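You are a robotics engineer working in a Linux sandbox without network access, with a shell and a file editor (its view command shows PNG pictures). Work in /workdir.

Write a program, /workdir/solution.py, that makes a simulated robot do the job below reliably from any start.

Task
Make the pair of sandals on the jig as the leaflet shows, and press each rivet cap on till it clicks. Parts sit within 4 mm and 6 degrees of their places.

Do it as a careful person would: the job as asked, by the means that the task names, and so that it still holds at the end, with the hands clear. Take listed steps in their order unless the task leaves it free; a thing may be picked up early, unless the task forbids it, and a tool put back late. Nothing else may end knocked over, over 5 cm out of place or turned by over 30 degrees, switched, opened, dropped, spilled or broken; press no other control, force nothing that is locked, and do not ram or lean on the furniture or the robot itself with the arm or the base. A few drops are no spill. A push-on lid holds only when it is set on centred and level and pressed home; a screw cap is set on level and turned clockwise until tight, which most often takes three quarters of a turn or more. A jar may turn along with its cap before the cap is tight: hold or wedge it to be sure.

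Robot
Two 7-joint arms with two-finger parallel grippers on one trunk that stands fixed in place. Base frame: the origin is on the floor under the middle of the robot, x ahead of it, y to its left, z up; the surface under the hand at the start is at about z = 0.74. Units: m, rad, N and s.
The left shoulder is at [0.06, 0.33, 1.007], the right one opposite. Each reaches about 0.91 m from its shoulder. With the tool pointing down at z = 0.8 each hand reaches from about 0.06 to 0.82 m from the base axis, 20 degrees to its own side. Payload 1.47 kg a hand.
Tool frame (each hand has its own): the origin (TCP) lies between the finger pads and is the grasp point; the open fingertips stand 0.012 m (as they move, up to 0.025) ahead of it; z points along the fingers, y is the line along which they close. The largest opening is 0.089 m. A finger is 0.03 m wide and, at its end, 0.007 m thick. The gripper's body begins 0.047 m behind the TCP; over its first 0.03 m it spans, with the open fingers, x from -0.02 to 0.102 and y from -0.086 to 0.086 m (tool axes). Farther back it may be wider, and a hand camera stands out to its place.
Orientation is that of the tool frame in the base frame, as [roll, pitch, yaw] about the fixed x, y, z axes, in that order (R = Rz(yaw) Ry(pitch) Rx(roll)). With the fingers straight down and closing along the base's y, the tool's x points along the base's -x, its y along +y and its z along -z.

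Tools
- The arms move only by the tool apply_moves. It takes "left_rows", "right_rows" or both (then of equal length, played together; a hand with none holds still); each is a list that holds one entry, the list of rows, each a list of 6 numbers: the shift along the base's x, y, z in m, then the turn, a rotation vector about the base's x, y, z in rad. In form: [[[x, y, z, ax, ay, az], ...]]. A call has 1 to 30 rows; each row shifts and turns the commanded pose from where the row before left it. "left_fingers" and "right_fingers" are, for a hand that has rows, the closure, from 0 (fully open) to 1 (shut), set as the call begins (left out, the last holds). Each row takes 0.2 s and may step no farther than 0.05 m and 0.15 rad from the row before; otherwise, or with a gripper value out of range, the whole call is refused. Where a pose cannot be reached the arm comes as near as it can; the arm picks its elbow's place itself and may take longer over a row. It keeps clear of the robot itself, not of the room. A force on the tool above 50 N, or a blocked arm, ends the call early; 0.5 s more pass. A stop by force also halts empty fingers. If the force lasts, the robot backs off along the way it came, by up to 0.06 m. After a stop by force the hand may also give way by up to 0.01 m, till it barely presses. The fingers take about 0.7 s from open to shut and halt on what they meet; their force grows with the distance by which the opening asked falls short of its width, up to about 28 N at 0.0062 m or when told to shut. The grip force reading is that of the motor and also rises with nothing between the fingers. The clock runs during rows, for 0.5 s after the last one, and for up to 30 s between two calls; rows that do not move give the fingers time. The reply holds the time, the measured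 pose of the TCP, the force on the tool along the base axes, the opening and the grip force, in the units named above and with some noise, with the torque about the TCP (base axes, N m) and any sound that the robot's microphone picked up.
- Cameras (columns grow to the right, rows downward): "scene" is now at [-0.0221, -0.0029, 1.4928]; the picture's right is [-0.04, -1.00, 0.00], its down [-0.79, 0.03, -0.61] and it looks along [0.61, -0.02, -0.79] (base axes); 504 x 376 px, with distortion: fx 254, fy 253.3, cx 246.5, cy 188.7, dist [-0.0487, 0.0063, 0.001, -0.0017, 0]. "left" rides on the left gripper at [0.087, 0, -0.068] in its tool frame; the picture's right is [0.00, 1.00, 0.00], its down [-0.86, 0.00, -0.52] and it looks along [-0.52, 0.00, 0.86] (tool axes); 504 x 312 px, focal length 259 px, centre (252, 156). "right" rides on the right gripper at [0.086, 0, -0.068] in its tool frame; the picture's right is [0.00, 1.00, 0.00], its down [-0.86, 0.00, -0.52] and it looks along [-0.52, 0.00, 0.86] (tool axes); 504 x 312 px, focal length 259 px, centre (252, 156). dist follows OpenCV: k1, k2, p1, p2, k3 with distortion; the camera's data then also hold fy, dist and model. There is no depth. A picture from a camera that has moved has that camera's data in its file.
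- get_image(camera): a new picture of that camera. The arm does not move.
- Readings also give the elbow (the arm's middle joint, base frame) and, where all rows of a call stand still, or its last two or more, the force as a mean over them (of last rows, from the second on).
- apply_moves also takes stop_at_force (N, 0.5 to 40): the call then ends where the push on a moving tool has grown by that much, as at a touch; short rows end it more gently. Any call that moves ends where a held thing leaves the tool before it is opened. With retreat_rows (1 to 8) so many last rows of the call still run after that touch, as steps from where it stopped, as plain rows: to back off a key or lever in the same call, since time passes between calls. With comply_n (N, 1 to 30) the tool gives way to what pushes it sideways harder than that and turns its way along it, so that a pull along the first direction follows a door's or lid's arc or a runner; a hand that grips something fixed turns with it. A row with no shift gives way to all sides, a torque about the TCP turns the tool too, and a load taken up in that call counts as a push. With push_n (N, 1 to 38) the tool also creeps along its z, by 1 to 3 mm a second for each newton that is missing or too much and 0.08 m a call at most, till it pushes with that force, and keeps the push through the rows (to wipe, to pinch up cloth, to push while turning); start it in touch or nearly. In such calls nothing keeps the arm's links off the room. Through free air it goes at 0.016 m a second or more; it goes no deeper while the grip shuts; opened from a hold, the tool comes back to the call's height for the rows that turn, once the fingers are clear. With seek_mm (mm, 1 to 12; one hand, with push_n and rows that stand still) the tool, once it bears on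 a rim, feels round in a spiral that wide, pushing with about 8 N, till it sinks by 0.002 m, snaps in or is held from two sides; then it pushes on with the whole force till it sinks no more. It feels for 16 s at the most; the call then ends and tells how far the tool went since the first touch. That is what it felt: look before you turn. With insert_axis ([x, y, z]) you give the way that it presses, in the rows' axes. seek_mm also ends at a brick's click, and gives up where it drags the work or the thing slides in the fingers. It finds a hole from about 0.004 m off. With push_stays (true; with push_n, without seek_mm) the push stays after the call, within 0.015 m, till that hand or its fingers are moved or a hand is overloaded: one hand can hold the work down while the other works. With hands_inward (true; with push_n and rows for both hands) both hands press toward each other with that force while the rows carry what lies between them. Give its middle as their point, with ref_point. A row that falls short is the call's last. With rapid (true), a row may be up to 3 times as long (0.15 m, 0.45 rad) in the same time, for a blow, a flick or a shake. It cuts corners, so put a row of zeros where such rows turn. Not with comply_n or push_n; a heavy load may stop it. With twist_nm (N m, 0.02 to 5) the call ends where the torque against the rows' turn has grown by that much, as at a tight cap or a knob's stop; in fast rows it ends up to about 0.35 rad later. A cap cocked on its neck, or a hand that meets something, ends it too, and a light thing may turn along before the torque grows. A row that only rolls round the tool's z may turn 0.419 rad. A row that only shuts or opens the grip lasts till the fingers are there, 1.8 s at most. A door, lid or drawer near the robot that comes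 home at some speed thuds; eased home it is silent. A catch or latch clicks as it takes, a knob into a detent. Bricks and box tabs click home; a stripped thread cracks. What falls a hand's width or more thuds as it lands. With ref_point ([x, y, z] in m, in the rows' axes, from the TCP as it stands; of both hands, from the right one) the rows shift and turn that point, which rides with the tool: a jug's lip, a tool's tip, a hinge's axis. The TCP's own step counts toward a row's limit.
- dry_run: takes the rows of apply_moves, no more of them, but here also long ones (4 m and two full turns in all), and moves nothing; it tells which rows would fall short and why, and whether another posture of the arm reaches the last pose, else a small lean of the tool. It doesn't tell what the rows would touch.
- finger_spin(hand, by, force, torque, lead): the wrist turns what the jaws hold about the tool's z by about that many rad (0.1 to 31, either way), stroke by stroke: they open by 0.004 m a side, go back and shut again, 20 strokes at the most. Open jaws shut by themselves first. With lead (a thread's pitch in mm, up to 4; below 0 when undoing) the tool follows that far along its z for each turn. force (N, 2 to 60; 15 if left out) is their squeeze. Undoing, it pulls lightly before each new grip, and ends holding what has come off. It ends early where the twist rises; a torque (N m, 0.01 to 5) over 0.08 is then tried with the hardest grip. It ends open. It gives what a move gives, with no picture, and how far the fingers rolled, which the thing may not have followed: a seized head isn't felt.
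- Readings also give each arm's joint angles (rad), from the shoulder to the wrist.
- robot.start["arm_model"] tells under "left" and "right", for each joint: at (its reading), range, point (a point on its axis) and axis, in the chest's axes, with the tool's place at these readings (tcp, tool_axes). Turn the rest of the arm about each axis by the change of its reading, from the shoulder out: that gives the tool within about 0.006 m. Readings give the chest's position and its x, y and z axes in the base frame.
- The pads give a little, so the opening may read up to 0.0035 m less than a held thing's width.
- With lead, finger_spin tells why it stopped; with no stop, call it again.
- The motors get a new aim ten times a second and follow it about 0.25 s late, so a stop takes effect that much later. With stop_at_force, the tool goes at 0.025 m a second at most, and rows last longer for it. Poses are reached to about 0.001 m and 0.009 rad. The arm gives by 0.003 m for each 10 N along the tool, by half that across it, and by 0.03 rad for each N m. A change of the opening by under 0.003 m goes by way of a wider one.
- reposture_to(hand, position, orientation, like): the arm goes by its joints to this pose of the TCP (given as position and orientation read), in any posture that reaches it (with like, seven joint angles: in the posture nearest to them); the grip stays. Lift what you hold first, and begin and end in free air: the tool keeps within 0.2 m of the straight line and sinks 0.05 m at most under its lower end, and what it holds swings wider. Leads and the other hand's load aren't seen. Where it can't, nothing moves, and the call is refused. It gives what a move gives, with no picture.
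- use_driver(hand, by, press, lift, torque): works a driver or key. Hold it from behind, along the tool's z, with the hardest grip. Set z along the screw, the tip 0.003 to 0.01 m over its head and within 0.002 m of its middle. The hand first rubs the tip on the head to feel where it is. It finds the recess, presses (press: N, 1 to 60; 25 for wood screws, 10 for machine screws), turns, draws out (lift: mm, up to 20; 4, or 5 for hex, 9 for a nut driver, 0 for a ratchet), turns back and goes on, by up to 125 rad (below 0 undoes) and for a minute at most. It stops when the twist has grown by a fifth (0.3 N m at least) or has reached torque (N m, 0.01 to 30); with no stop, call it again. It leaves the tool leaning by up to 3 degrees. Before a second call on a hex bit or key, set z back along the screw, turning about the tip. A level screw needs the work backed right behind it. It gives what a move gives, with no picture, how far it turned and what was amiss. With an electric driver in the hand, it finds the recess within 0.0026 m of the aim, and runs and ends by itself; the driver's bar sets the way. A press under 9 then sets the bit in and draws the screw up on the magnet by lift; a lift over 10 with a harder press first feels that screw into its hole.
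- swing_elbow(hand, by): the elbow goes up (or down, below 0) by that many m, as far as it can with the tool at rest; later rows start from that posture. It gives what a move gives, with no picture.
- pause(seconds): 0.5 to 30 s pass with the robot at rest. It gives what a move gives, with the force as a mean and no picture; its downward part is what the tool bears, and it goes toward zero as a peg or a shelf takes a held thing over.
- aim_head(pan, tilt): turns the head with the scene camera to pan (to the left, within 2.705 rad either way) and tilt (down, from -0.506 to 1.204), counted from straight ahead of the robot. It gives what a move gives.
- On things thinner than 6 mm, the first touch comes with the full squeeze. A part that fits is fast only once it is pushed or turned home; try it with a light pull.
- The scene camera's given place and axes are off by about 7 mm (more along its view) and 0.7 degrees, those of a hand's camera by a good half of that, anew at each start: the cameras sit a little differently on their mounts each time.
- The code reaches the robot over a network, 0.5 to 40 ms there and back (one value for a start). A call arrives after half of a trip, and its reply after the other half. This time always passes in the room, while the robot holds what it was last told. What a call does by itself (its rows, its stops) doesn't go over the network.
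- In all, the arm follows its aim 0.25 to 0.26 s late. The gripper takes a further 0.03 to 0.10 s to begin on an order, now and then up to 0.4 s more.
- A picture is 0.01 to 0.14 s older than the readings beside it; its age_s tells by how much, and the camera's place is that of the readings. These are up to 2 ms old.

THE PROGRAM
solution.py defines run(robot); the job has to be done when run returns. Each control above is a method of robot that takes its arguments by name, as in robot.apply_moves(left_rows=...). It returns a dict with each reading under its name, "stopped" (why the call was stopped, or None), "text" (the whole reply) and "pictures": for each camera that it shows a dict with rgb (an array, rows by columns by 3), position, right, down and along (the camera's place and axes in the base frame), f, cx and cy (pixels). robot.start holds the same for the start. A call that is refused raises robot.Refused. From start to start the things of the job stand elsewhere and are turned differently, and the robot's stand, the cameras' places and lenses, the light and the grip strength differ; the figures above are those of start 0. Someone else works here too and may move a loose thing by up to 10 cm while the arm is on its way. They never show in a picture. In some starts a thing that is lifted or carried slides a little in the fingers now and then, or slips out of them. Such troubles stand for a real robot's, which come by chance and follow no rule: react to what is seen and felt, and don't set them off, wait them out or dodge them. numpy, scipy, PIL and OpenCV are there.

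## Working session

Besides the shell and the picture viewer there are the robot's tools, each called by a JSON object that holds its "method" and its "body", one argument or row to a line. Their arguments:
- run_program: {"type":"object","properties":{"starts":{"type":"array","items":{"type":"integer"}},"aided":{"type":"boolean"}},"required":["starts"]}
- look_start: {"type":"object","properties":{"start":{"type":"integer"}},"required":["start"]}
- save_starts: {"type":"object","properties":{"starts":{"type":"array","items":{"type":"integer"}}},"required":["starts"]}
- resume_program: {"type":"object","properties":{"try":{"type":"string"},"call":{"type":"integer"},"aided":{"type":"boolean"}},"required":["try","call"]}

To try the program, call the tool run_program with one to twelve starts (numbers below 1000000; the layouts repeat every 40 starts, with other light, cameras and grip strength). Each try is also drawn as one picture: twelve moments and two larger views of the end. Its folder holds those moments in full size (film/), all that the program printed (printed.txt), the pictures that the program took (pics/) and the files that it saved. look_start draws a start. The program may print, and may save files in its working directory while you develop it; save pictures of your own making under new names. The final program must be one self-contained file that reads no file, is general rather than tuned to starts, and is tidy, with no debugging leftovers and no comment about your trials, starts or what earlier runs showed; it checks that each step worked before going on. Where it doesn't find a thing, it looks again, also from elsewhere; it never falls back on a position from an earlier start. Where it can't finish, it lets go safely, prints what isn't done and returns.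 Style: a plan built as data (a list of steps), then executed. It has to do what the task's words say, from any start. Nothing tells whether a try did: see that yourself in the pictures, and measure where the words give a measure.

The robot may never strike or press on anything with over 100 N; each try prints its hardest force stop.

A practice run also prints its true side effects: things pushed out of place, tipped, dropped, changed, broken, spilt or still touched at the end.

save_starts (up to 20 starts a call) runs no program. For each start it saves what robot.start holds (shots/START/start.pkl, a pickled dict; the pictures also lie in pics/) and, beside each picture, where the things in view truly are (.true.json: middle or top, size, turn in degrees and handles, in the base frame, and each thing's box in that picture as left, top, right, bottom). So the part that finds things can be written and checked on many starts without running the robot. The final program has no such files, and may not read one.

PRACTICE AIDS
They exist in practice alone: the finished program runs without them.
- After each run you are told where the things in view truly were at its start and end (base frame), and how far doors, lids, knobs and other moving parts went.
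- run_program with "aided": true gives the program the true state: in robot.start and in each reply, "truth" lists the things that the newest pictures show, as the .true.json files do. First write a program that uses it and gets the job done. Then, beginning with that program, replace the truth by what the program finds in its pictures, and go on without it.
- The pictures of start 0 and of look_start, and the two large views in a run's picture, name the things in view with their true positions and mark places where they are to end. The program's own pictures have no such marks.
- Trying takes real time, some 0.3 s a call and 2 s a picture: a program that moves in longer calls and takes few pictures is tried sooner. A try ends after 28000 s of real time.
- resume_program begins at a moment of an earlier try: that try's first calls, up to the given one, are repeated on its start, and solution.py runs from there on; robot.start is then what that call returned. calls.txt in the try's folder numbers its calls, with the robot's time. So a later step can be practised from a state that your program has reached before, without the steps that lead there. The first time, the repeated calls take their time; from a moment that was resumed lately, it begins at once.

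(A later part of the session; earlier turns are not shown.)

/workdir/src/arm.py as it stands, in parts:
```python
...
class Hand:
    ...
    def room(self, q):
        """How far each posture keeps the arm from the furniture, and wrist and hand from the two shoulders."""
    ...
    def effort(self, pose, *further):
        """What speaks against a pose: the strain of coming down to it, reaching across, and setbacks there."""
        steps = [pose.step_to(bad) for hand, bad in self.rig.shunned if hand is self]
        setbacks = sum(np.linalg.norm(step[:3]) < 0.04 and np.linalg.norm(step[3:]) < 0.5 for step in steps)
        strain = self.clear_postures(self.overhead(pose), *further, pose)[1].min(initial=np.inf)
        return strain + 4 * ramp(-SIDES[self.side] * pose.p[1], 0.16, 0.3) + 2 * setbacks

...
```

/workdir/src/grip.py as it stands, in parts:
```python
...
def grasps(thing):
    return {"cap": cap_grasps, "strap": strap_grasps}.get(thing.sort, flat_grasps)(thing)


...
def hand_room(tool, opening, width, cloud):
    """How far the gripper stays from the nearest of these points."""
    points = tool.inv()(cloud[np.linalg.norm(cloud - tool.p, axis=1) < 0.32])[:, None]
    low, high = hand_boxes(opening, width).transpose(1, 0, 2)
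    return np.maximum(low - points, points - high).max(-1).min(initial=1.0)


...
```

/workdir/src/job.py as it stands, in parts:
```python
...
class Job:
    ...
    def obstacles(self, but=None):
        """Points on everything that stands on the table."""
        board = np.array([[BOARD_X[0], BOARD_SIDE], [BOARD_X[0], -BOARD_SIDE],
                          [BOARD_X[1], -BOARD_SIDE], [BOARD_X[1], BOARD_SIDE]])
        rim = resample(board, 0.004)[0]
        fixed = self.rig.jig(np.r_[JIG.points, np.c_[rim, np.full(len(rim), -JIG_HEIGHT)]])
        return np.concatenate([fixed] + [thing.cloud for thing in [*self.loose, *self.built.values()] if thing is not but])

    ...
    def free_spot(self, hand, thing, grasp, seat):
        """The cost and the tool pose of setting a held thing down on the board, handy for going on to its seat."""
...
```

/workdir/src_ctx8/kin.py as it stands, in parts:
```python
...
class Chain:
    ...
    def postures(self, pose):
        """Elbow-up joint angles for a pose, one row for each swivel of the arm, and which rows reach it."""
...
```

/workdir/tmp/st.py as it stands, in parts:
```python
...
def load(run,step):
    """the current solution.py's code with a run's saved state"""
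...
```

```bash
cd /workdir && sed -n '/force right sole \[9\]/,$p' runs/036_start57/log.txt | cut -c1-170; python3 build.py grip,job dev; cat > tmp/a.py <<'E'
from st import *
np.set_printoptions(precision=3,suppress=True,linewidth=170)
m,job=load('036_start57',51)
th=[t for t in job.loose if t.kind=='left footbed'][0]
h=job.hands['left']; cloud=job.obstacles(th)
for i,g in enumerate(m.grasps(th)):
    q,reached=h.chain.postures(g.tool); room=h.room(q)
    print(i,g.use,g.cost,np.round(g.tool.p,3),int(np.degrees(g.tool.yaw)),'room %.4f'%m.hand_room(g.tool,g.opening,g.width,cloud),'eff %.1f'%h.effort(g.tool),'reached',reached.sum(),'maxroom %.3f'%room[reached].max(initial=-1), job.free_spot(h,th,g,th.middle)[0] if i in (4,14,15) else '')
E
python3 tmp/a.py
```

```text
#### force right sole [9]
   t256.3 apply l n2 p[ 0.5069 -0.143   0.8836] w0.0638 f[-0.1 -0.5  1. ] q[ 1.   0.5 -0.1  1.7 -0.6  0.7  1.3]   
   t259.6 repos l n0 p[0.2996 0.6562 1.0084] w0.0638 f[ 0.1 -0.7  0.7] q[-0.9 -0.2 -0.   2.2 -0.   1.2 -0.9]   
   t260.6 apply l n2 p[0.3001 0.6563 1.0081] w0.0638 f[-0.3  0.8  0.2] q[-0.9 -0.2 -0.   2.2 -0.   1.2 -0.9]   
   t264.1 repos r n0 p[ 0.6129 -0.1572  0.9045] w0.0892 f[-0.2 -0.3 -0.4] q[ 0.2  0.7  0.   1.2  0.3  1.6 -2.5]   
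   t265.0 apply r n2 p[ 0.6129 -0.1572  0.9047] w0.0892 f[0.  0.4 0.2] q[ 0.2  0.7  0.   1.2  0.3  1.6 -2.5] {'right_fingers': 0.0}  
   [pic v026 right]
   seen right sole 0.94 [ 0.5912 -0.1449  0.7637] tilt 0  None
   t267.6 repos r n0 p[ 0.5292 -0.1443  0.8837] w0.0892 f[-0.2 -0.1  0.3] q[ 0.   0.6  0.4  1.4 -0.1  1.6 -2.7]   
   t268.7 apply r n3 p[ 0.5308 -0.1439  0.8225] w0.0668 f[-0.3  0.3  0.5] q[ 0.   0.7  0.4  1.5 -0.1  1.4 -2.7] {'right_fingers': 0.249}  
   [pic v027 right]
TROUBLE the right sole is no longer where it was
   state 52 (at 52, call 190, cpu 33)
   t271.6 apply r n2 p[ 0.5292 -0.1431  0.8837] w0.0668 f[-0.9 -0.3 -0.7] q[-0.   0.6  0.4  1.4 -0.1  1.6 -2.7]   
#### force right sole [14, 15]
1914 lines
0 fit 0.0 [0.654 0.378 0.773] -179 room 0.0158 eff 0.6 reached 14 maxroom 0.055 
1 fit 1.2 [0.656 0.378 0.775] -179 room 0.0186 eff 0.6 reached 14 maxroom 0.056 
2 fit 1.2 [0.653 0.378 0.775] -179 room 0.0162 eff 0.6 reached 15 maxroom 0.056 
3 fit 2.8000000000000003 [0.66  0.378 0.777] -179 room 0.0186 eff 0.8 reached 13 maxroom 0.053 
4 shift 5.0 [0.664 0.378 0.778] -179 room 0.0195 eff inf reached 0 maxroom -1.000 inf
5 fit 0.8 [0.654 0.378 0.773] 0 room 0.0158 eff 0.1 reached 17 maxroom 0.038 
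6 fit 2.0 [0.653 0.378 0.775] 0 room 0.0162 eff 0.1 reached 17 maxroom 0.038 
7 fit 2.0 [0.656 0.378 0.775] 0 room 0.0186 eff 0.1 reached 17 maxroom 0.038 
8 fit 3.6000000000000005 [0.652 0.378 0.777] 0 room 0.0165 eff 0.0 reached 17 maxroom 0.052 
9 shift 5.8 [0.65  0.378 0.778] 0 room 0.0163 eff 0.1 reached 17 maxroom 0.052 
10 shift 2.0 [0.588 0.374 0.771] 0 room 0.0149 eff 0.0 reached 17 maxroom 0.053 
11 shift 2.0 [0.588 0.374 0.771] -179 room 0.0149 eff 0.7 reached 14 maxroom 0.053 
12 shift 4.0 [0.62  0.422 0.776] 90 room 0.0189 eff 0.0 reached 17 maxroom 0.057 
13 shift 4.0 [0.62  0.422 0.776] -89 room 0.0189 eff 0.0 reached 17 maxroom 0.057 
14 shift 7.0 [0.621 0.327 0.776] 90 room -0.0015 eff 0.0 reached 17 maxroom 0.057 inf
15 shift 7.0 [0.621 0.327 0.776] -89 room -0.0015 eff 0.0 reached 17 maxroom 0.057 inf
16 shift 6.5 [0.62  0.422 0.78 ] -89 room 0.0252 eff 0.0 reached 17 maxroom 0.047 
17 shift 6.5 [0.62 0.41 0.78] 90 room 0.0279 eff 0.1 reached 17 maxroom 0.047 
```

{"method": "run_program", "body": {
  "starts": [77,103,80,83,86,89,90,91,92,94,96,99]
}}

```text
start 77: the program ran to its end; ended at 769 s after 524 calls; force stops 0; side effects: none; picture: runs/037_start77/film.png
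truly, at the start (base frame, m): left-foot sandal sole middle [0.6, 0.26, 0.764], turned -90.0 degrees; left-foot cork footbed middle [0.583, 0.474, 0.752], turned 50.0 degrees; red toe strap middle [0.41, 0.45, 0.76], turned -107.0 degrees; brown instep strap middle [0.427, 0.283, 0.772], turned -26.0 degrees; right-foot sandal sole middle [0.6, -0.15, 0.764], turned -90.0 degrees; right-foot cork footbed middle [0.6, -0.282, 0.754], turned -90.0 degrees; red toe strap middle [0.399, -0.338, 0.76], turned 78.0 degrees; brown instep strap middle [0.46, -0.304, 0.772], turned 70.0 degrees; rivet cap middle [0.41, -0.109, 0.754], turned -97.0 degrees; rivet cap middle [0.372, -0.181, 0.745], turned -89.0 degrees; rivet cap middle [0.385, 0.339, 0.746], turned 90.0 degrees; rivet cap middle [0.375, 0.069, 0.745], turned -81.0 degrees; rivet cap middle [0.375, 0.163, 0.745], turned -94.0 degrees; rivet cap middle [0.392, -0.077, 0.754], turned 139.0 degrees; rivet cap middle [0.357, -0.013, 0.745], turned 103.0 degrees; sandal making board middle [0.555, 0.055, 0.744], turned -90.0 degrees
truly, at the end (base frame, m): left-foot sandal sole middle [0.59, 0.116, 0.78], turned -90.0 degrees; left-foot cork footbed middle [0.591, 0.115, 0.782], turned -90.0 degrees; red toe strap middle [0.633, 0.116, 0.801], turned -90.0 degrees; brown instep strap middle [0.56, 0.116, 0.81], turned -90.0 degrees; right-foot sandal sole middle [0.59, -0.008, 0.78], turned -90.0 degrees; right-foot cork footbed middle [0.59, -0.009, 0.782], turned -90.0 degrees; red toe strap middle [0.634, -0.008, 0.801], turned 90.0 degrees; brown instep strap middle [0.56, -0.009, 0.81], turned 90.0 degrees; rivet cap middle [0.633, -0.051, 0.795], turned -164.0 degrees
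Both sandals are made.

start 103: the program ran to its end; ended at 874 s after 614 calls; force stops 0; side effects: none; picture: runs/037_start103/film.png
truly, at the start (base frame, m): left-foot sandal sole middle [0.6, 0.21, 0.764], turned -90.0 degrees; left-foot cork footbed middle [0.536, 0.394, 0.754], turned 178.0 degrees; red toe strap middle [0.403, 0.326, 0.763], turned 74.0 degrees; brown instep strap middle [0.676, 0.389, 0.769], turned -87.0 degrees; right-foot sandal sole middle [0.6, -0.2, 0.764], turned -90.0 degrees; right-foot cork footbed middle [0.587, -0.427, 0.751], turned 72.0 degrees; red toe strap middle [0.381, -0.406, 0.754], turned 114.0 degrees; brown instep strap middle [0.401, -0.271, 0.772], turned 95.0 degrees; rivet cap middle [0.439, -0.153, 0.754], turned -113.0 degrees; rivet cap middle [0.405, -0.094, 0.754], turned -19.0 degrees; rivet cap middle [0.42, 0.04, 0.754], turned -60.0 degrees; rivet cap middle [0.366, -0.035, 0.745], turned 156.0 degrees; rivet cap middle [0.38, 0.173, 0.745], turned -161.0 degrees; rivet cap middle [0.447, -0.271, 0.754], turned -118.0 degrees; rivet cap middle [0.444, -0.213, 0.754], turned 118.0 degrees; rivet cap middle [0.474, -0.182, 0.754], turned -84.0 degrees
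truly, at the end (base frame, m): left-foot sandal sole middle [0.591, 0.066, 0.78], turned -90.0 degrees; left-foot cork footbed middle [0.592, 0.065, 0.782], turned -90.0 degrees; red toe strap middle [0.634, 0.066, 0.801], turned 90.0 degrees; brown instep strap middle [0.56, 0.066, 0.81], turned -90.0 degrees; right-foot sandal sole middle [0.59, -0.057, 0.78], turned -90.0 degrees; right-foot cork footbed middle [0.591, -0.057, 0.782], turned -90.0 degrees; red toe strap middle [0.632, -0.058, 0.801], turned 89.0 degrees; brown instep strap middle [0.559, -0.057, 0.81], turned 90.0 degrees; rivet cap middle [0.634, 0.023, 0.795], turned -64.0 degrees; rivet cap middle [0.634, 0.109, 0.795], turned 110.0 degrees
right footbed on the right sandal: the right hand finds no clear way
right footbed on the right sandal: the right hand finds no clear way
cap 2 of the left sandal: the cap does not go onto its seat
Both sandals are made.

start 80: the program ran to its end; ended at 749 s after 519 calls; force stops 0; side effects: none; picture: runs/037_start80/film.png
truly, at the start (base frame, m): left-foot sandal sole middle [0.623, 0.248, 0.764], turned -91.0 degrees; left-foot cork footbed middle [0.709, 0.391, 0.754], turned 83.0 degrees; red toe strap middle [0.464, 0.377, 0.763], turned 29.0 degrees; brown instep strap middle [0.474, 0.165, 0.772], turned -85.0 degrees; right-foot sandal sole middle [0.65, -0.2, 0.764], turned -90.0 degrees; right-foot cork footbed middle [0.65, -0.332, 0.754], turned -90.0 degrees; red toe strap middle [0.439, -0.378, 0.76], turned -132.0 degrees; brown instep strap middle [0.469, -0.268, 0.772], turned -173.0 degrees; rivet cap middle [0.415, -0.016, 0.745], turned 85.0 degrees; rivet cap middle [0.408, 0.161, 0.745],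 turned 162.0 degrees; rivet cap middle [0.525, 0.166, 0.754], turned -128.0 degrees; rivet cap middle [0.444, 0.006, 0.754], turned -84.0 degrees; rivet cap middle [0.431, -0.08, 0.745], turned -12.0 degrees; rivet cap middle [0.525, -0.346, 0.754], turned -124.0 degrees; rivet cap middle [0.41, 0.059, 0.746], turned -83.0 degrees; rivet cap middle [0.457, -0.189, 0.754], turned -112.0 degrees
truly, at the end (base frame, m): left-foot sandal sole middle [0.64, 0.066, 0.78], turned -90.0 degrees; left-foot cork footbed middle [0.64, 0.067, 0.782], turned -90.0 degrees; red toe strap middle [0.683, 0.066, 0.801], turned -90.0 degrees; brown instep strap middle [0.608, 0.066, 0.81], turned -90.0 degrees; right-foot sandal sole middle [0.641, -0.057, 0.78], turned -91.0 degrees; right-foot cork footbed middle [0.641, -0.057, 0.782], turned -91.0 degrees; red toe strap middle [0.685, -0.057, 0.801], turned 89.0 degrees; brown instep strap middle [0.61, -0.056, 0.81], turned -91.0 degrees; rivet cap middle [0.683, 0.023, 0.795], turned 161.0 degrees; rivet cap middle [0.683, 0.109, 0.795], turned -127.0 degrees; rivet cap middle [0.609, 0.028, 0.795], turned 141.0 degrees; yellow right-foot shoe last middle [0.24, -0.698, 1.074], turned 99.0 degrees; yellow left-foot shoe last middle [0.11, -0.698, 1.074], turned 96.0 degrees
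Both sandals are made.

start 83: the program ran to its end; ended at 977 s after 676 calls; force stops 0; side effects: none; picture: runs/037_start83/film.png
truly, at the start (base frame, m): left-foot sandal sole middle [0.5, 0.16, 0.764], turned -90.0 degrees; left-foot cork footbed middle [0.5, 0.292, 0.754], turned -90.0 degrees; red toe strap middle [0.302, 0.35, 0.76], turned -79.0 degrees; brown instep strap middle [0.54, 0.393, 0.764], turned 13.0 degrees; right-foot sandal sole middle [0.5, -0.25, 0.764], turned -90.0 degrees; right-foot cork footbed middle [0.512, -0.452, 0.753], turned -63.0 degrees; red toe strap middle [0.319, -0.395, 0.763], turned -5.0 degrees; brown instep strap middle [0.324, -0.238, 0.772], turned 16.0 degrees; rivet cap middle [0.326, 0.027, 0.754], turned 119.0 degrees; rivet cap middle [0.358, -0.327, 0.754], turned 72.0 degrees; sandal jig middle [0.49, -0.045, 0.759], turned -90.0 degrees; sandal making board middle [0.455, -0.045, 0.744], turned -90.0 degrees; sandal leaflet middle [0.784, -0.055, 0.873], turned -88.0 degrees
truly, at the end (base frame, m): left-foot sandal sole middle [0.49, 0.016, 0.78], turned -90.0 degrees; left-foot cork footbed middle [0.49, 0.015, 0.782], turned -90.0 degrees; red toe strap middle [0.532, 0.016, 0.801], turned 90.0 degrees; brown instep strap middle [0.459, 0.017, 0.81], turned -90.0 degrees; right-foot sandal sole middle [0.491, -0.107, 0.78], turned -90.0 degrees; right-foot cork footbed middle [0.491, -0.108, 0.782], turned -90.0 degrees; red toe strap middle [0.534, -0.107, 0.801], turned -90.0 degrees; brown instep strap middle [0.46, -0.106, 0.81], turned 90.0 degrees; rivet cap middle [0.46, -0.145, 0.795], turned -152.0 degrees; rivet cap middle [0.534, -0.064, 0.795], turned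 50.0 degrees; rivet cap middle [0.534, -0.15, 0.795], turned -12.0 degrees
right footbed on the right sandal: the right footbed slipped out of the fingers
right footbed on the right sandal: the right footbed slipped out of the fingers
cap 4 of the left sandal: the cap does not go onto its seat
cap 3 of the right sandal: the cap slipped out of the fingers
Both sandals are made.

start 86: the program ran to its end; ended at 797 s after 535 calls; force stops 0; side effects: none; picture: runs/037_start86/film.png
truly, at the start (base frame, m): left-foot sandal sole middle [0.65, 0.21, 0.764], turned -90.0 degrees; left-foot cork footbed middle [0.7, 0.389, 0.754], turned -165.0 degrees; red toe strap middle [0.489, 0.424, 0.76], turned -75.0 degrees; brown instep strap middle [0.469, 0.247, 0.772], turned -154.0 degrees; right-foot sandal sole middle [0.65, -0.2, 0.764], turned -90.0 degrees; right-foot cork footbed middle [0.666, -0.424, 0.751], turned -75.0 degrees; red toe strap middle [0.467, -0.32, 0.763], turned 15.0 degrees; brown instep strap middle [0.476, -0.209, 0.772], turned -114.0 degrees; rivet cap middle [0.5, 0.051, 0.754], turned -163.0 degrees; rivet cap middle [0.427, -0.246, 0.745], turned 176.0 degrees; rivet cap middle [0.53, 0.33, 0.754], turned 4.0 degrees; rivet cap middle [0.446, 0.136, 0.754], turned -177.0 degrees; rivet cap middle [0.493, 0.315, 0.754], turned 14.0 degrees; rivet cap middle [0.422, -0.04, 0.745], turned -154.0 degrees; rivet cap middle [0.718, -0.324, 0.754], turned 98.0 degrees; rivet cap middle [0.407, -0.19, 0.745], turned -179.0 degrees
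truly, at the end (base frame, m): left-foot sandal sole middle [0.64, 0.068, 0.78], turned -90.0 degrees; left-foot cork footbed middle [0.64, 0.067, 0.782], turned -90.0 degrees; red toe strap middle [0.684, 0.068, 0.801], turned -90.0 degrees; brown instep strap middle [0.609, 0.067, 0.81], turned -91.0 degrees; right-foot sandal sole middle [0.64, -0.056, 0.78], turned -90.0 degrees; right-foot cork footbed middle [0.641, -0.056, 0.782], turned -90.0 degrees; red toe strap middle [0.684, -0.057, 0.801], turned 90.0 degrees; brown instep strap middle [0.609, -0.056, 0.81], turned -90.0 degrees; rivet cap middle [0.609, 0.03, 0.795], turned -71.0 degrees; rivet cap middle [0.683, 0.11, 0.795], turned 4.0 degrees; rivet cap middle [0.683, 0.024, 0.795], turned 14.0 degrees
Both sandals are made.

start 89: the program ran to its end; ended at 688 s after 488 calls; force stops 0; side effects: none; picture: runs/037_start89/film.png
truly, at the start (base frame, m): left-foot sandal sole middle [0.55, 0.21, 0.764], turned -90.0 degrees; left-foot cork footbed middle [0.563, 0.395, 0.754], turned -106.0 degrees; red toe strap middle [0.38, 0.402, 0.763], turned -14.0 degrees; brown instep strap middle [0.319, 0.12, 0.764], turned 91.0 degrees; right-foot sandal sole middle [0.55, -0.2, 0.764], turned -90.0 degrees; right-foot cork footbed middle [0.552, -0.356, 0.754], turned -90.0 degrees; red toe strap middle [0.319, -0.095, 0.754], turned 90.0 degrees; brown instep strap middle [0.389, -0.289, 0.772], turned -128.0 degrees; rivet cap middle [0.411, 0.256, 0.754], turned 15.0 degrees; rivet cap middle [0.399, 0.32, 0.754], turned -63.0 degrees; rivet cap middle [0.393, 0.193, 0.754], turned -27.0 degrees; rivet cap middle [0.397, -0.223, 0.754], turned 101.0 degrees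; sandal jig middle [0.54, 0.005, 0.759], turned -90.0 degrees; sandal making board middle [0.505, 0.005, 0.744], turned -90.0 degrees; blue sock middle [0.756, -0.419, 0.743]; sandal leaflet middle [0.815, 0.024, 0.873], turned -85.0 degrees
truly, at the end (base frame, m): left-foot sandal sole middle [0.541, 0.067, 0.78], turned -90.0 degrees; left-foot cork footbed middle [0.541, 0.066, 0.782], turned -91.0 degrees; red toe strap middle [0.584, 0.066, 0.801], turned -91.0 degrees; brown instep strap middle [0.51, 0.066, 0.81], turned 89.0 degrees; right-foot sandal sole middle [0.541, -0.056, 0.78], turned -90.0 degrees; right-foot cork footbed middle [0.541, -0.056, 0.782], turned -90.0 degrees; red toe strap middle [0.584, -0.056, 0.801], turned 90.0 degrees; brown instep strap middle [0.51, -0.057, 0.81], turned -91.0 degrees; rivet cap middle [0.583, 0.024, 0.795], turned 15.0 degrees; rivet cap middle [0.51, -0.094, 0.795], turned -2.0 degrees; rivet cap middle [0.509, 0.029, 0.795], turned 169.0 degrees; rivet cap middle [0.584, -0.013, 0.795], turned -20.0 degrees
Both sandals are made.

start 90: the program ran to its end; ended at 846 s after 572 calls; force stops 0; side effects: none; picture: runs/037_start90/film.png
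truly, at the start (base frame, m): left-foot sandal sole middle [0.55, 0.21, 0.764], turned -90.0 degrees; left-foot cork footbed middle [0.561, 0.383, 0.754], turned -173.0 degrees; red toe strap middle [0.368, 0.442, 0.754], turned -146.0 degrees; brown instep strap middle [0.346, 0.303, 0.769], turned 143.0 degrees; right-foot sandal sole middle [0.55, -0.2, 0.764], turned -90.0 degrees; right-foot cork footbed middle [0.578, -0.406, 0.752], turned -88.0 degrees; red toe strap middle [0.362, -0.406, 0.76], turned -94.0 degrees; brown instep strap middle [0.352, -0.221, 0.769], turned -22.0 degrees; rivet cap middle [0.375, -0.143, 0.754], turned 16.0 degrees; rivet cap middle [0.345, -0.277, 0.754], turned 64.0 degrees; rivet cap middle [0.34, -0.061, 0.754], turned 140.0 degrees; rivet cap middle [0.313, -0.141, 0.746], turned 100.0 degrees; rivet cap middle [0.428, 0.163, 0.754], turned 135.0 degrees; rivet cap middle [0.526, -0.281, 0.754], turned -145.0 degrees; sandal jig middle [0.54, 0.005, 0.759], turned -90.0 degrees; sandal making board middle [0.505, 0.005, 0.744], turned -90.0 degrees
truly, at the end (base frame, m): left-foot sandal sole middle [0.541, 0.067, 0.78], turned -90.0 degrees; left-foot cork footbed middle [0.541, 0.066, 0.782], turned -91.0 degrees; red toe strap middle [0.583, 0.066, 0.801], turned 90.0 degrees; brown instep strap middle [0.51, 0.067, 0.81], turned 90.0 degrees; right-foot sandal sole middle [0.541, -0.057, 0.78], turned -89.0 degrees; right-foot cork footbed middle [0.542, -0.057, 0.782], turned -89.0 degrees; red toe strap middle [0.584, -0.057, 0.801], turned -90.0 degrees; brown instep strap middle [0.51, -0.057, 0.81], turned -89.0 degrees; rivet cap middle [0.585, -0.1, 0.795], turned 42.0 degrees; rivet cap middle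 [0.51, -0.096, 0.795], turned 64.0 degrees
right sole on the right sandal: the right sole slipped out of the fingers
Both sandals are made.

start 91: the program ran to its end; ended at 918 s after 602 calls; force stops 0; side effects: none; picture: runs/037_start91/film.png
truly, at the start (base frame, m): left-foot sandal sole middle [0.5, 0.26, 0.764], turned -90.0 degrees; left-foot cork footbed middle [0.521, 0.451, 0.754], turned -104.0 degrees; red toe strap middle [0.35, 0.48, 0.76], turned -126.0 degrees; brown instep strap middle [0.281, 0.333, 0.769], turned -65.0 degrees; right-foot sandal sole middle [0.5, -0.15, 0.764], turned -90.0 degrees; right-foot cork footbed middle [0.507, -0.329, 0.754], turned 78.0 degrees; red toe strap middle [0.342, -0.358, 0.76], turned -111.0 degrees; brown instep strap middle [0.34, -0.15, 0.772], turned -90.0 degrees; rivet cap middle [0.364, 0.278, 0.754], turned 84.0 degrees; rivet cap middle [0.38, 0.21, 0.754], turned -108.0 degrees; sandal jig middle [0.49, 0.055, 0.759], turned -90.0 degrees; sandal making board middle [0.455, 0.055, 0.744], turned -90.0 degrees; sandal leaflet middle [0.794, 0.065, 0.873], turned -86.0 degrees; red flannel middle [0.719, 0.606, 0.758]; yellow duster middle [0.783, 0.409, 0.756]
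truly, at the end (base frame, m): left-foot sandal sole middle [0.491, 0.118, 0.78], turned -90.0 degrees; left-foot cork footbed middle [0.49, 0.117, 0.782], turned -90.0 degrees; red toe strap middle [0.534, 0.118, 0.801], turned 90.0 degrees; brown instep strap middle [0.46, 0.118, 0.81], turned -90.0 degrees; right-foot sandal sole middle [0.491, -0.007, 0.78], turned -91.0 degrees; right-foot cork footbed middle [0.49, -0.007, 0.782], turned -91.0 degrees; red toe strap middle [0.534, -0.007, 0.801], turned -91.0 degrees; brown instep strap middle [0.46, -0.008, 0.81], turned -90.0 degrees; rivet cap middle [0.459, -0.045, 0.795], turned 34.0 degrees; rivet cap middle [0.533, -0.051, 0.795], turned -69.0 degrees; rivet cap middle [0.534, 0.035, 0.795], turned 116.0 degrees
cap 1 of the right sandal: the cap slipped out of the fingers
Both sandals are made.

start 92: the program ran to its end; ended at 755 s after 508 calls; force stops 0; side effects: none; picture: runs/037_start92/film.png
truly, at the start (base frame, m): left-foot sandal sole middle [0.6, 0.26, 0.764], turned -90.0 degrees; left-foot cork footbed middle [0.615, 0.483, 0.751], turned -107.0 degrees; red toe strap middle [0.44, 0.392, 0.763], turned -90.0 degrees; brown instep strap middle [0.416, 0.256, 0.772], turned 83.0 degrees; right-foot sandal sole middle [0.6, -0.15, 0.764], turned -90.0 degrees; right-foot cork footbed middle [0.6, -0.282, 0.754], turned -90.0 degrees; red toe strap middle [0.44, -0.282, 0.763], turned -90.0 degrees; brown instep strap middle [0.431, -0.074, 0.772], turned -69.0 degrees; rivet cap middle [0.362, -0.175, 0.745], turned 159.0 degrees; rivet cap middle [0.391, 0.347, 0.754], turned -65.0 degrees; rivet cap middle [0.393, 0.021, 0.754], turned 24.0 degrees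; rivet cap middle [0.362, -0.012, 0.745], turned 127.0 degrees; rivet cap middle [0.476, -0.235, 0.754], turned -165.0 degrees; rivet cap middle [0.382, 0.074, 0.745], turned 144.0 degrees; rivet cap middle [0.385, -0.222, 0.746], turned 91.0 degrees; rivet cap middle [0.374, -0.106, 0.745], turned 133.0 degrees
truly, at the end (base frame, m): left-foot sandal sole middle [0.59, 0.117, 0.78], turned -90.0 degrees; left-foot cork footbed middle [0.59, 0.117, 0.782], turned -90.0 degrees; red toe strap middle [0.633, 0.118, 0.801], turned -89.0 degrees; brown instep strap middle [0.559, 0.117, 0.81], turned 90.0 degrees; right-foot sandal sole middle [0.589, -0.007, 0.78], turned -90.0 degrees; right-foot cork footbed middle [0.59, -0.006, 0.782], turned -90.0 degrees; red toe strap middle [0.632, -0.007, 0.801], turned -89.0 degrees; brown instep strap middle [0.558, -0.008, 0.81], turned -90.0 degrees; rivet cap middle [0.633, -0.049, 0.795], turned -88.0 degrees; rivet cap middle [0.632, 0.037, 0.795], turned -144.0 degrees; rivet cap middle [0.559, -0.045, 0.795], turned -136.0 degrees
Both sandals are made.

start 94: the program ran to its end; ended at 778 s after 533 calls; force stops 0; side effects: none; picture: runs/037_start94/film.png
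truly, at the start (base frame, m): left-foot sandal sole middle [0.45, 0.16, 0.764], turned -90.0 degrees; left-foot cork footbed middle [0.421, 0.314, 0.754], turned -96.0 degrees; red toe strap middle [0.255, 0.278, 0.763], turned 48.0 degrees; brown instep strap middle [0.282, 0.17, 0.772], turned -87.0 degrees; right-foot sandal sole middle [0.45, -0.25, 0.764], turned -90.0 degrees; right-foot cork footbed middle [0.45, -0.382, 0.754], turned -90.0 degrees; red toe strap middle [0.259, -0.382, 0.76], turned -158.0 degrees; brown instep strap middle [0.247, -0.172, 0.769], turned 7.0 degrees; rivet cap middle [0.321, -0.2, 0.754], turned -159.0 degrees; rivet cap middle [0.243, 0.191, 0.754], turned -135.0 degrees; sandal jig middle [0.44, -0.045, 0.759], turned -90.0 degrees; sandal making board middle [0.405, -0.045, 0.744], turned -90.0 degrees; yellow duster middle [0.733, 0.309, 0.756]; red flannel middle [0.669, 0.506, 0.758]; sandal leaflet middle [0.728, -0.039, 0.873], turned -96.0 degrees
truly, at the end (base frame, m): left-foot sandal sole middle [0.441, 0.017, 0.78], turned -90.0 degrees; left-foot cork footbed middle [0.44, 0.016, 0.782], turned -90.0 degrees; red toe strap middle [0.483, 0.017, 0.801], turned -90.0 degrees; brown instep strap middle [0.41, 0.017, 0.81], turned -91.0 degrees; right-foot sandal sole middle [0.44, -0.107, 0.78], turned -91.0 degrees; right-foot cork footbed middle [0.44, -0.107, 0.782], turned -90.0 degrees; red toe strap middle [0.483, -0.107, 0.801], turned -90.0 degrees; brown instep strap middle [0.409, -0.107, 0.81], turned -90.0 degrees; rivet cap middle [0.483, -0.151, 0.795], turned -156.0 degrees; rivet cap middle [0.409, -0.145, 0.795], turned 55.0 degrees; rivet cap middle [0.484, -0.065, 0.795], turned 19.0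 degrees
right sole on the right sandal: the right sole does not sit right
left footbed on the left sandal: the left footbed does not sit in the fingers as it should
left footbed on the left sandal: the left footbed slipped out of the fingers
Both sandals are made.

start 96: the program ran to its end; ended at 868 s after 604 calls; force stops 0; side effects: none; picture: runs/037_start96/film.png
truly, at the start (base frame, m): left-foot sandal sole middle [0.45, 0.26, 0.764], turned -90.0 degrees; left-foot cork footbed middle [0.45, 0.392, 0.754], turned -90.0 degrees; red toe strap middle [0.469, 0.504, 0.754], turned 166.0 degrees; brown instep strap middle [0.246, 0.288, 0.769], turned -162.0 degrees; right-foot sandal sole middle [0.45, -0.15, 0.764], turned -90.0 degrees; right-foot cork footbed middle [0.408, -0.331, 0.754], turned 31.0 degrees; red toe strap middle [0.225, -0.145, 0.76], turned 114.0 degrees; brown instep strap middle [0.264, -0.303, 0.772], turned -69.0 degrees; yellow duster middle [0.733, 0.409, 0.756]; sandal jig middle [0.44, 0.055, 0.759], turned -90.0 degrees; sandal leaflet middle [0.719, 0.082, 0.873], turned -89.0 degrees; sandal making board middle [0.405, 0.055, 0.744], turned -90.0 degrees; red flannel middle [0.669, 0.606, 0.758]; blue sock middle [0.656, -0.369, 0.743]
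truly, at the end (base frame, m): left-foot sandal sole middle [0.44, 0.117, 0.78], turned -90.0 degrees; left-foot cork footbed middle [0.44, 0.117, 0.782], turned -90.0 degrees; red toe strap middle [0.482, 0.117, 0.801], turned 90.0 degrees; brown instep strap middle [0.409, 0.117, 0.81], turned 90.0 degrees; right-foot sandal sole middle [0.44, -0.006, 0.78], turned -90.0 degrees; right-foot cork footbed middle [0.44, -0.007, 0.782], turned -90.0 degrees; red toe strap middle [0.483, -0.007, 0.801], turned 90.0 degrees; brown instep strap middle [0.41, -0.006, 0.81], turned -91.0 degrees; rivet cap middle [0.484, 0.037, 0.795], turned -25.0 degrees; rivet cap middle [0.409, -0.044, 0.795], turned -89.0 degrees; rivet cap middle [0.483, -0.049, 0.795], turned -48.0 degrees
cap 4 of the left sandal: the cap does not go onto its seat
Both sandals are made.

start 99: the program ran to its end; ended at 914 s after 562 calls; force stops 0; side effects: none; picture: runs/037_start99/film.png
truly, at the start (base frame, m): left-foot sandal sole middle [0.6, 0.26, 0.764], turned -90.0 degrees; left-foot cork footbed middle [0.596, 0.483, 0.751], turned 117.0 degrees; red toe strap middle [0.406, 0.462, 0.76], turned -80.0 degrees; brown instep strap middle [0.387, 0.27, 0.769], turned -127.0 degrees; right-foot sandal sole middle [0.6, -0.15, 0.764], turned -90.0 degrees; right-foot cork footbed middle [0.6, -0.282, 0.754], turned -90.0 degrees; red toe strap middle [0.418, -0.32, 0.763], turned -43.0 degrees; brown instep strap middle [0.359, -0.14, 0.75], turned 92.0 degrees; rivet cap middle [0.451, -0.176, 0.754], turned -179.0 degrees; rivet cap middle [0.418, 0.052, 0.754], turned -91.0 degrees; rivet cap middle [0.383, 0.19, 0.745], turned -172.0 degrees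; rivet cap middle [0.447, 0.194, 0.754], turned -14.0 degrees; rivet cap middle [0.364, 0.342, 0.745], turned 136.0 degrees; rivet cap middle [0.366, -0.044, 0.745], turned 47.0 degrees; rivet cap middle [0.382, 0.027, 0.745], turned -128.0 degrees; rivet cap middle [0.371, -0.235, 0.745], turned 70.0 degrees
truly, at the end (base frame, m): left-foot sandal sole middle [0.592, 0.117, 0.78], turned -90.0 degrees; left-foot cork footbed middle [0.591, 0.116, 0.782], turned -90.0 degrees; red toe strap middle [0.635, 0.117, 0.801], turned -90.0 degrees; brown instep strap middle [0.561, 0.118, 0.81], turned -90.0 degrees; right-foot sandal sole middle [0.591, -0.007, 0.78], turned -90.0 degrees; right-foot cork footbed middle [0.592, -0.008, 0.782], turned -90.0 degrees; red toe strap middle [0.634, -0.007, 0.801], turned 90.0 degrees; brown instep strap middle [0.56, -0.007, 0.81], turned 89.0 degrees; rivet cap middle [0.634, -0.051, 0.795], turned -178.0 degrees; rivet cap middle [0.56, -0.045, 0.795], turned -39.0 degrees
Both sandals are made.
```

```bash
cd /workdir; cp solution.py tmp/solution_037.py; for s in 103 83 96; do echo "#### $s"; ./L 037_start$s | grep -B42 -A14 "does not go onto" | grep -E "inserted|pressed|==|TROUBLE|move|held cap 0\.[0-7]|seen" | cut -c1-130; done
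```

```text
#### 103
move right cap seat [0.633 0.016 0.817]
   inserted [-0.9  0. ] [-0.4  1.   2.7 -2.7  0.2 -1.2]
   pressed 0.8 []
   inserted [-0.9  0. ] [0.  1.1 1.3 2.1 6.2 1.5]
   pressed 1.2 []
   inserted [-2.2  0. ] [ 0.3  1.9  4.9 -4.9  5.2 -5.7]
   pressed 4.4 []
   inserted [0.4 0. ] [ 0.7 -0.8  4.9 -0.7 -4.   0.5]
   pressed 4.4 []
   inserted [-0.9  1.2] [-0.4  1.5  4.7 -3.2  6.2  0. ]
   pressed 4.4 []
   inserted [-0.9 -1.2] [ 1.5  0.7  4.8 -6.9  3.2  0.7]
   pressed 4.4 []
   inserted [-3.3  0. ] [ 0.5  2.7  4.6 -3.6  3.2  1.4]
   pressed 3.8 []
   inserted [1.5 0. ] [ 0.4 -1.8  4.8 -0.4  5.2  2.2]
   pressed 4.1 []
TROUBLE the cap does not go onto its seat
   seen cap 0.88 [0.4175 0.0392 0.7521] tilt 0  None
   seen cap 0.89 [0.4175 0.0394 0.7521] tilt 0 confirmed [1.0, 0.99]
move left cap seat [0.633 0.016 0.817]
   inserted [-0.9  0. ] [ 0.1 -0.1  1.6  4.2  0.7  3.4]
   pressed -0.0 ['snap']
== cap 3 of the left sandal (step 14, call 442, cpu 86)
#### 83
move right cap seat [ 0.46  -0.029  0.818]
   inserted [-0.9  0. ] [ 1.5  2.5  4.6  2.4  1.6 -1.6]
   pressed 3.3 []
   inserted [-0.9  0. ] [ 0.2  0.5  1.  -5.7  0.5 -2. ]
   pressed 0.8 []
   inserted [-2.2  0. ] [-0.3  2.1  3.3 -3.4 -0.4  3.8]
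   pressed 0.7 []
   inserted [0.4 0. ] [ 0.3  0.   4.4 -9.6  1.7 -3.7]
   pressed 4.0 []
   inserted [-0.9  1.2] [-1.2  1.3  0.8 -8.3  4.7 -3.5]
   pressed 0.6 []
   inserted [-0.9 -1.2] [ 0.9  1.2  3.9 -8.5  8.6  5.1]
   pressed 3.7 []
   inserted [-3.3  0. ] [-0.8  4.   4.1 -2.4 -1.5 -4. ]
   pressed 3.1 []
   inserted [1.5 0. ] [-0.4 -1.4  4.4  0.9  5.6  7.2]
   pressed 0.5 []
TROUBLE the cap does not go onto its seat
   seen cap 0.92 [0.3264 0.0266 0.7526] tilt 0  None
   seen cap 0.89 [0.3267 0.0265 0.7526] tilt 0 confirmed [0.98, 1.0]
move left cap seat [ 0.46  -0.029  0.818]
   inserted [-0.9  0. ] [ 0.1  1.6  4.6  2.4  3.6 -2.9]
   pressed -0.4 ['snap']
== cap 1 of the right sandal (step 16, call 532, cpu 111)
#### 96
   seen cap 0.72 [0.2332 0.1245 0.7435] tilt 0  None
   seen cap 0.75 [0.2335 0.1247 0.7487] tilt 0 confirmed [0.87, 0.89]
move right cap seat [0.409 0.069 0.817]
   held cap 0.78 [-0.1  0.   0.1 -0.   0.8 -0. ] [-10.2  -0.   24.1]
   inserted [-0.9  0. ] [-0.3  1.2  6.9  2.4 -1.5  4.9]
   pressed 6.1 []
   inserted [-0.9  0. ] [ 0.7  1.1  6.7 -4.7  5.8 -1.8]
   pressed 5.7 []
   inserted [-2.2  0. ] [ 0.1  2.4  7.3 -2.5 -3.5 -2.1]
   pressed 6.4 []
   inserted [0.4 0. ] [-0.4 -0.5  2.3 -3.1  1.7 -3.9]
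   pressed 2.0 []
   inserted [-0.9  1.2] [-0.3 -0.2  2.1 -7.2  2.7  4.7]
   pressed 0.3 []
   inserted [-0.9 -1.2] [ 1.5  0.5  5.2 -1.9 -3.5 -2. ]
   pressed 5.0 []
   inserted [-3.3  0. ] [  0.6   2.9   5.3 -11.2   1.7  -2.2]
   pressed 4.7 []
   held cap 0.79 [ 0.1 -0.  -0.2  0.  -1.1 -0. ] [-8.9 -0.2 23.6]
   inserted [1.5 0. ] [-0.2 -1.   1.7 -1.9 -0.6 -2. ]
   pressed 0.0 []
TROUBLE the cap does not go onto its seat
   seen cap 0.87 [0.2335 0.1235 0.7435] tilt 0  None
   seen cap 0.89 [0.2336 0.1235 0.7435] tilt 0 confirmed [0.98, 1.0]
move right cap seat [0.409 0.069 0.817]
   inserted [-0.9  0. ] [-0.9  1.2  5.   5.9  0.5 -1.5]
   pressed 3.3 []
```

```bash
cd /workdir && for s in 103 83 96; do echo "#### $s"; grep -B3 -E "pressed (0|1|2)\.[0-9] \[\]" runs/037_start$s/log.txt | sed -e 's/q\[[^]]*\]//' -e 's/stopped in row/row/' | cut -c1-210; done; echo; echo "### successes"; grep -h -B1 -E "pressed .*snap" runs/037_start{77,80}/log.txt | sed -e 's/q\[[^]]*\]//' | cut -c1-230 | head -30
```

```text
#### 103
   t519.7 apply r n7 p[0.6336 0.0156 0.8179] w0.0129 f[-0.3 -0.4  0.1]  {'stop_at_force': 3} row 5 (right hand): the force on the tool changed by as much as was asked; the commanded pose now lies on the row's l
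   inserted [-0.9  0. ] [-0.4  1.   2.7 -2.7  0.2 -1.2]
   t523.0 apply r n12 p[0.6341 0.0157 0.816 ] w0.0129 f[-1.1 -0.3  2.6]  {'stop_at_force': 14} row 12 (right hand): the force on the tool changed by as much as was asked; the commanded pose now lies on the row'
   pressed 0.8 []
--
   t527.7 apply r n7 p[0.6328 0.0154 0.8162] w0.0129 f[0.3 0.1 0.5]  {'stop_at_force': 3} row 7 (right hand): the force on the tool changed by as much as was asked; the commanded pose now lies on the row's line
   inserted [-0.9  0. ] [0.  1.1 1.3 2.1 6.2 1.5]
   t530.7 apply r n12 p[0.6335 0.0159 0.8161] w0.0129 f[-0.8 -0.7  2.8]  {'stop_at_force': 14} row 12 (right hand): the force on the tool changed by as much as was asked; the commanded pose now lies on the row'
   pressed 1.2 []
--
   inserted [-2.2  0. ] [-0.2 -2.2  4.9  2.9 -4.  -3.1]
   t743.3 apply r n6 p[ 0.6323 -0.0091  0.8156] w0.0127 f[-2.4 -0.2  7.4]  {'push_n': 8, 'comply_n': 2}  
   t746.1 apply r n12 p[ 0.6325 -0.0091  0.8158] w0.0127 f[-0.5  1.1  1.9]  {'stop_at_force': 14} row 11 (right hand): the force on the tool changed by as much as was asked; the commanded pose now lies on the r
   pressed 0.4 []
--
   t750.9 apply r n7 p[ 0.6324 -0.0071  0.8166] w0.0127 f[ 0.3 -0.6  0.3]  {'stop_at_force': 3} row 7 (right hand): the force on the tool changed by as much as was asked; the commanded pose now lies on the row'
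   inserted [0.4 0. ] [ 0.2  0.9  1.1  2.3 -4.  -2.6]
   t754.1 apply r n12 p[ 0.633  -0.0071  0.8156] w0.0127 f[-1.  -0.5  1. ]  {'stop_at_force': 14} row 12 (right hand): the force on the tool changed by as much as was asked; the commanded pose now lies on the r
   pressed 0.1 []
#### 83
   t642.6 apply r n7 p[ 0.4599 -0.0288  0.8165] w0.0130 f[0.8 0.2 1.4]  {'stop_at_force': 3} row 7 (right hand): the force on the tool changed by as much as was asked; the commanded pose now lies on the row's l
   inserted [-0.9  0. ] [ 0.2  0.5  1.  -5.7  0.5 -2. ]
   t645.2 apply r n12 p[ 0.4603 -0.0286  0.8163] w0.0130 f[-0.2 -0.8  3.9]  {'stop_at_force': 14} row 11 (right hand): the force on the tool changed by as much as was asked; the commanded pose now lies on the r
   pressed 0.8 []
--
   inserted [-2.2  0. ] [-0.3  2.1  3.3 -3.4 -0.4  3.8]
   t651.2 apply r n6 p[ 0.4595 -0.0267  0.8156] w0.0130 f[-2.8 -2.   8.6]  {'push_n': 8, 'comply_n': 2}  
   t653.6 apply r n12 p[ 0.4591 -0.0271  0.8163] w0.0130 f[-1.2 -1.3  3.3]  {'stop_at_force': 14} row 9 (right hand): the force on the tool changed by as much as was asked; the commanded pose now lies on the ro
   pressed 0.7 []
--
   t664.5 apply r n7 p[ 0.4587 -0.028   0.8165] w0.0130 f[-0.6  0.6  1.2]  {'stop_at_force': 3} row 7 (right hand): the force on the tool changed by as much as was asked; the commanded pose now lies on the row'
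   inserted [-0.9  1.2] [-1.2  1.3  0.8 -8.3  4.7 -3.5]
   t667.0 apply r n12 p[ 0.459  -0.0285  0.8163] w0.0130 f[-0.2  0.9  3. ]  {'stop_at_force': 14} row 10 (right hand): the force on the tool changed by as much as was asked; the commanded pose now lies on the r
   pressed 0.6 []
--
   inserted [1.5 0. ] [-0.4 -1.4  4.4  0.9  5.6  7.2]
   t686.7 apply r n6 p[ 0.4593 -0.0295  0.8159] w0.0130 f[-1.5  0.9  3.6]  {'push_n': 8, 'comply_n': 2}  
   t689.2 apply r n12 p[ 0.4594 -0.0296  0.816 ] w0.0130 f[-1.2  0.2  1.9]  {'stop_at_force': 14} row 10 (right hand): the force on the tool changed by as much as was asked; the commanded pose now lies on the r
   pressed 0.5 []
#### 96
   t623.8 apply r n7 p[0.4093 0.0696 0.8205] w0.0129 f[-0.2  0.6 -0.3]  {'stop_at_force': 3} row 6 (right hand): the force on the tool changed by as much as was asked; the commanded pose now lies on the row's l
   inserted [0.4 0. ] [-0.4 -0.5  2.3 -3.1  1.7 -3.9]
   t626.4 apply r n12 p[0.4094 0.0711 0.8202] w0.0129 f[-0.6 -0.2  1.9]  {'stop_at_force': 14} row 11 (right hand): the force on the tool changed by as much as was asked; the commanded pose now lies on the row'
   pressed 2.0 []
--
   t631.0 apply r n7 p[0.4094 0.0704 0.8205] w0.0129 f[ 0.3 -0.8 -0.2]  {'stop_at_force': 3} row 6 (right hand): the force on the tool changed by as much as was asked; the commanded pose now lies on the row's l
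   inserted [-0.9  1.2] [-0.3 -0.2  2.1 -7.2  2.7  4.7]
   t633.5 apply r n12 p[0.4096 0.0709 0.8187] w0.0129 f[-1.  -0.7 -0.1]  {'stop_at_force': 14} row 10 (right hand): the force on the tool changed by as much as was asked; the commanded pose now lies on the row'
   pressed 0.3 []
--
   t650.7 apply r n7 p[0.4096 0.0699 0.8201] w0.0129 f[-1.1  0.9  1.8]  {'stop_at_force': 3} row 6 (right hand): the force on the tool changed by as much as was asked; the commanded pose now lies on the row's l
   inserted [1.5 0. ] [-0.2 -1.   1.7 -1.9 -0.6 -2. ]
   t653.4 apply r n12 p[0.4097 0.0696 0.8185] w0.0129 f[-0.6  0.9  0.7]  {'stop_at_force': 14} row 11 (right hand): the force on the tool changed by as much as was asked; the commanded pose now lies on the row'
   pressed 0.0 []

### successes
   t486.0 apply l n12 p[0.634  0.1673 0.8162] w0.0131 f[-0.2 -0.4  0.7]  {'stop_at_force': 14} stopped in row 12 (left hand): the force on the tool changed by as much as was asked; the commanded pose now lies on the row's line, as
   pressed -1.2 ['snap']
--
   t521.8 apply l n12 p[0.6333 0.0667 0.8166] w0.0127 f[-1.2  1.2  0.6]  {'stop_at_force': 14} stopped in row 11 (left hand): the force on the tool changed by as much as was asked; the commanded pose now lies on the row's line, as
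   pressed -0.4 ['snap']
--
   t565.0 apply l n12 p[0.5595 0.1637 0.8147] w0.0129 f[-1.   0.9  3. ]  {'stop_at_force': 14} stopped in row 11 (left hand): the force on the tool changed by as much as was asked; the commanded pose now lies on the row's line, as
   pressed -3.3 ['snap']
--
   t612.9 apply r n12 p[0.5594 0.0706 0.8178] w0.0128 f[ 0.5 -0.1  1. ]  {'stop_at_force': 14} stopped in row 12 (right hand): the force on the tool changed by as much as was asked; the commanded pose now lies on the row's line, a
   pressed -0.2 ['snap']
--
   t649.4 apply r n12 p[0.6323 0.0445 0.8174] w0.0129 f[0.7 1.3 0.2]  {'stop_at_force': 14} stopped in row 12 (right hand): the force on the tool changed by as much as was asked; the commanded pose now lies on the row's line, as f
   pressed 0.0 ['snap']
--
   t691.1 apply l n12 p[ 0.6327 -0.0586  0.8164] w0.0129 f[-0.6 -0.5  1.1]  {'stop_at_force': 14} stopped in row 12 (left hand): the force on the tool changed by as much as was asked; the commanded pose now lies on the row's line,
   pressed -0.5 ['snap']
--
   t728.1 apply r n12 p[0.5595 0.0377 0.8158] w0.0129 f[-2.2 -0.2  0.5]  {'stop_at_force': 14} stopped in row 11 (right hand): the force on the tool changed by as much as was asked; the commanded pose now lies on the row's line, a
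   pressed -0.5 ['snap']
--
   t760.4 apply r n12 p[ 0.559  -0.0518  0.8171] w0.0130 f[-0.8 -0.8  0.1]  {'stop_at_force': 14} stopped in row 9 (right hand): the force on the tool changed by as much as was asked; the commanded pose now lies on the row's line,
   pressed -0.4 ['snap']
--
   t433.2 apply l n12 p[0.6845 0.1157 0.8171] w0.0128 f[-0.4  1.1  1.4]  {'stop_at_force': 14} stopped in row 10 (left hand): the force on the tool changed by as much as was asked; the commanded pose now lies on the row's line, as
   pressed -0.8 ['snap']
--
   t471.5 apply l n12 p[0.6839 0.0153 0.8171] w0.0130 f[-2.   1.   0.8]  {'stop_at_force': 14} stopped in row 11 (left hand): the force on the tool changed by as much as was asked; the commanded pose now lies on the row's line, as
   pressed -0.8 ['snap']
--
```

```bash
cd /workdir && for s in 103 83 96; do echo "#### $s"; ./L 037_start$s | grep -B60  "does not go onto" | grep -E "held|pressed|==" | tail -24| sed -e 's/\[.*\] \[/[/' | tr '\n' ';' | tr -s ' '; echo; done; grep -h -E "pressed -?(0|1|2)\.[0-9] \[\]" runs/03[57]*/log.txt | wc -l;  grep -h -E "pressed .*snap" runs/03[57]*/log.txt | wc -l; grep -c -E "pressed -?(0|1|2)\.[0-9] \[\]" runs/03[57]*/log.txt | grep -v ":0"; grep -n "stop_at_force\|push_n" src_ctx3/*.py | head
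```

```text
#### 103
 held cap 0.94 [-11.5 -0.1 22.7]; pressed 0.3 ['snap'];== cap 2 of the left sandal (step 13, call 340, cpu 74); held cap 1.0 [-8.7 0.1 20.7]; held cap 0.89 [-8.9 0.2 20.9]; held cap 1.0 [-8.7 0.2 20.7]; pressed 0.8 []; held cap 0.95 [-8.7 0.2 20.5]; pressed 1.2 []; held cap 0.94 [-8.6 0.3 20.4]; pressed 4.4 []; held cap 1.0 [-8.5 0.3 20.3]; held cap 1.0 [-8.5 0.4 20.3]; held cap 0.97 [-8.5 0.5 20.2]; pressed 4.4 []; held cap 1.0 [-8.4 0.4 20.3]; pressed 4.4 []; held cap 1.0 [-8.5 0.4 20.3]; pressed 4.4 []; held cap 1.0 [-8.5 0.4 20.3]; pressed 3.8 []; held cap 0.98 [-8.6 0.4 20.4]; held cap 1.0 [-8.8 0.4 20.5]; pressed 4.1 [];
#### 83
 held cap 0.91 [-8.6 0.1 22.9]; pressed -2.0 ['snap'];== cap 4 of the left sandal (step 15, call 425, cpu 99); held cap 1.0 [-9. 0.1 21.3]; held cap 0.94 [-8.8 0.1 21.1]; held cap 0.96 [-8.6 0.1 20.9]; pressed 3.3 []; held cap 1.0 [-8.8 0.2 20.6]; held cap 1.0 [-8.9 0.2 20.7]; pressed 0.8 []; held cap 0.89 [-8.9 0.2 20.8]; pressed 0.7 []; held cap 0.98 [-8.9 0.1 20.9]; pressed 4.0 []; held cap 1.0 [-8.9 0.1 20.8]; pressed 0.6 []; held cap 0.91 [-8.9 0.2 20.8]; pressed 3.7 []; held cap 0.95 [-8.9 0.1 20.8]; held cap 1.0 [-8.9 0.1 20.8]; pressed 3.1 []; held cap 0.97 [-8.9 0.2 20.8]; held cap 1.0 [-8.9 0.1 20.8]; pressed 0.5 [];
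#### 96
 held cap 0.75 [-7.6 0. 22.6]; pressed 4.0 []; held cap 0.94 [-7.5 0.1 22.7]; pressed -0.3 ['snap'];== cap 4 of the left sandal (step 15, call 404, cpu 105); held cap 0.84 [-10.1 -0. 24. ]; held cap 0.78 [-10.2 -0. 24.1]; held cap 0.9 [-10.2 0. 23.8]; pressed 6.1 []; held cap 0.93 [-10. 0.1 23.8]; pressed 5.7 []; held cap 0.87 [-9.9 0.1 23.7]; pressed 6.4 []; held cap 0.83 [-9.6 0. 23.6]; pressed 2.0 []; held cap 0.97 [-9.4 -0.1 23.8]; pressed 0.3 []; held cap 0.92 [-9.2 -0.2 23.7]; pressed 5.0 []; held cap 0.97 [-9.1 -0.2 23.6]; pressed 4.7 []; held cap 0.89 [-9. -0.2 23.8]; held cap 0.79 [-8.9 -0.2 23.6]; pressed 0.0 [];
24
183
runs/035_start58/log.txt:1
runs/035_start67/log.txt:1
runs/035_start76/log.txt:4
runs/037_start103/log.txt:6
runs/037_start80/log.txt:1
runs/037_start83/log.txt:4
runs/037_start96/log.txt:3
runs/037_start99/log.txt:4
src_ctx3/job.py:64:        touched = hand.move(above.raised(-0.012), pace=0.001, stop_at_force=2.5)["stopped"]
src_ctx3/job.py:278:        blocked = hand.move(grasp.tool, pace=0.005, stop_at_force=6, rest=1)["stopped"]
src_ctx3/job.py:327:        hand.move(goal.raised(-0.012), pace=0.0015, stop_at_force=2.5)
src_ctx3/job.py:369:            hand.move(goal.raised(-0.003), pace=0.0015, stop_at_force=3 if held.sort == "cap" else 4)
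src_ctx3/job.py:380:        hand.move(hand.aim.raised(-0.012), pace=0.001, stop_at_force=9)
src_ctx3/job.py:387:                hand.move(on_top.raised(-0.02), pace=0.0015, stop_at_force=force)
src_ctx3/job0.py:34:        reply = hand.move(above.raised(-0.012), pace=0.001, stop_at_force=2.5)
```

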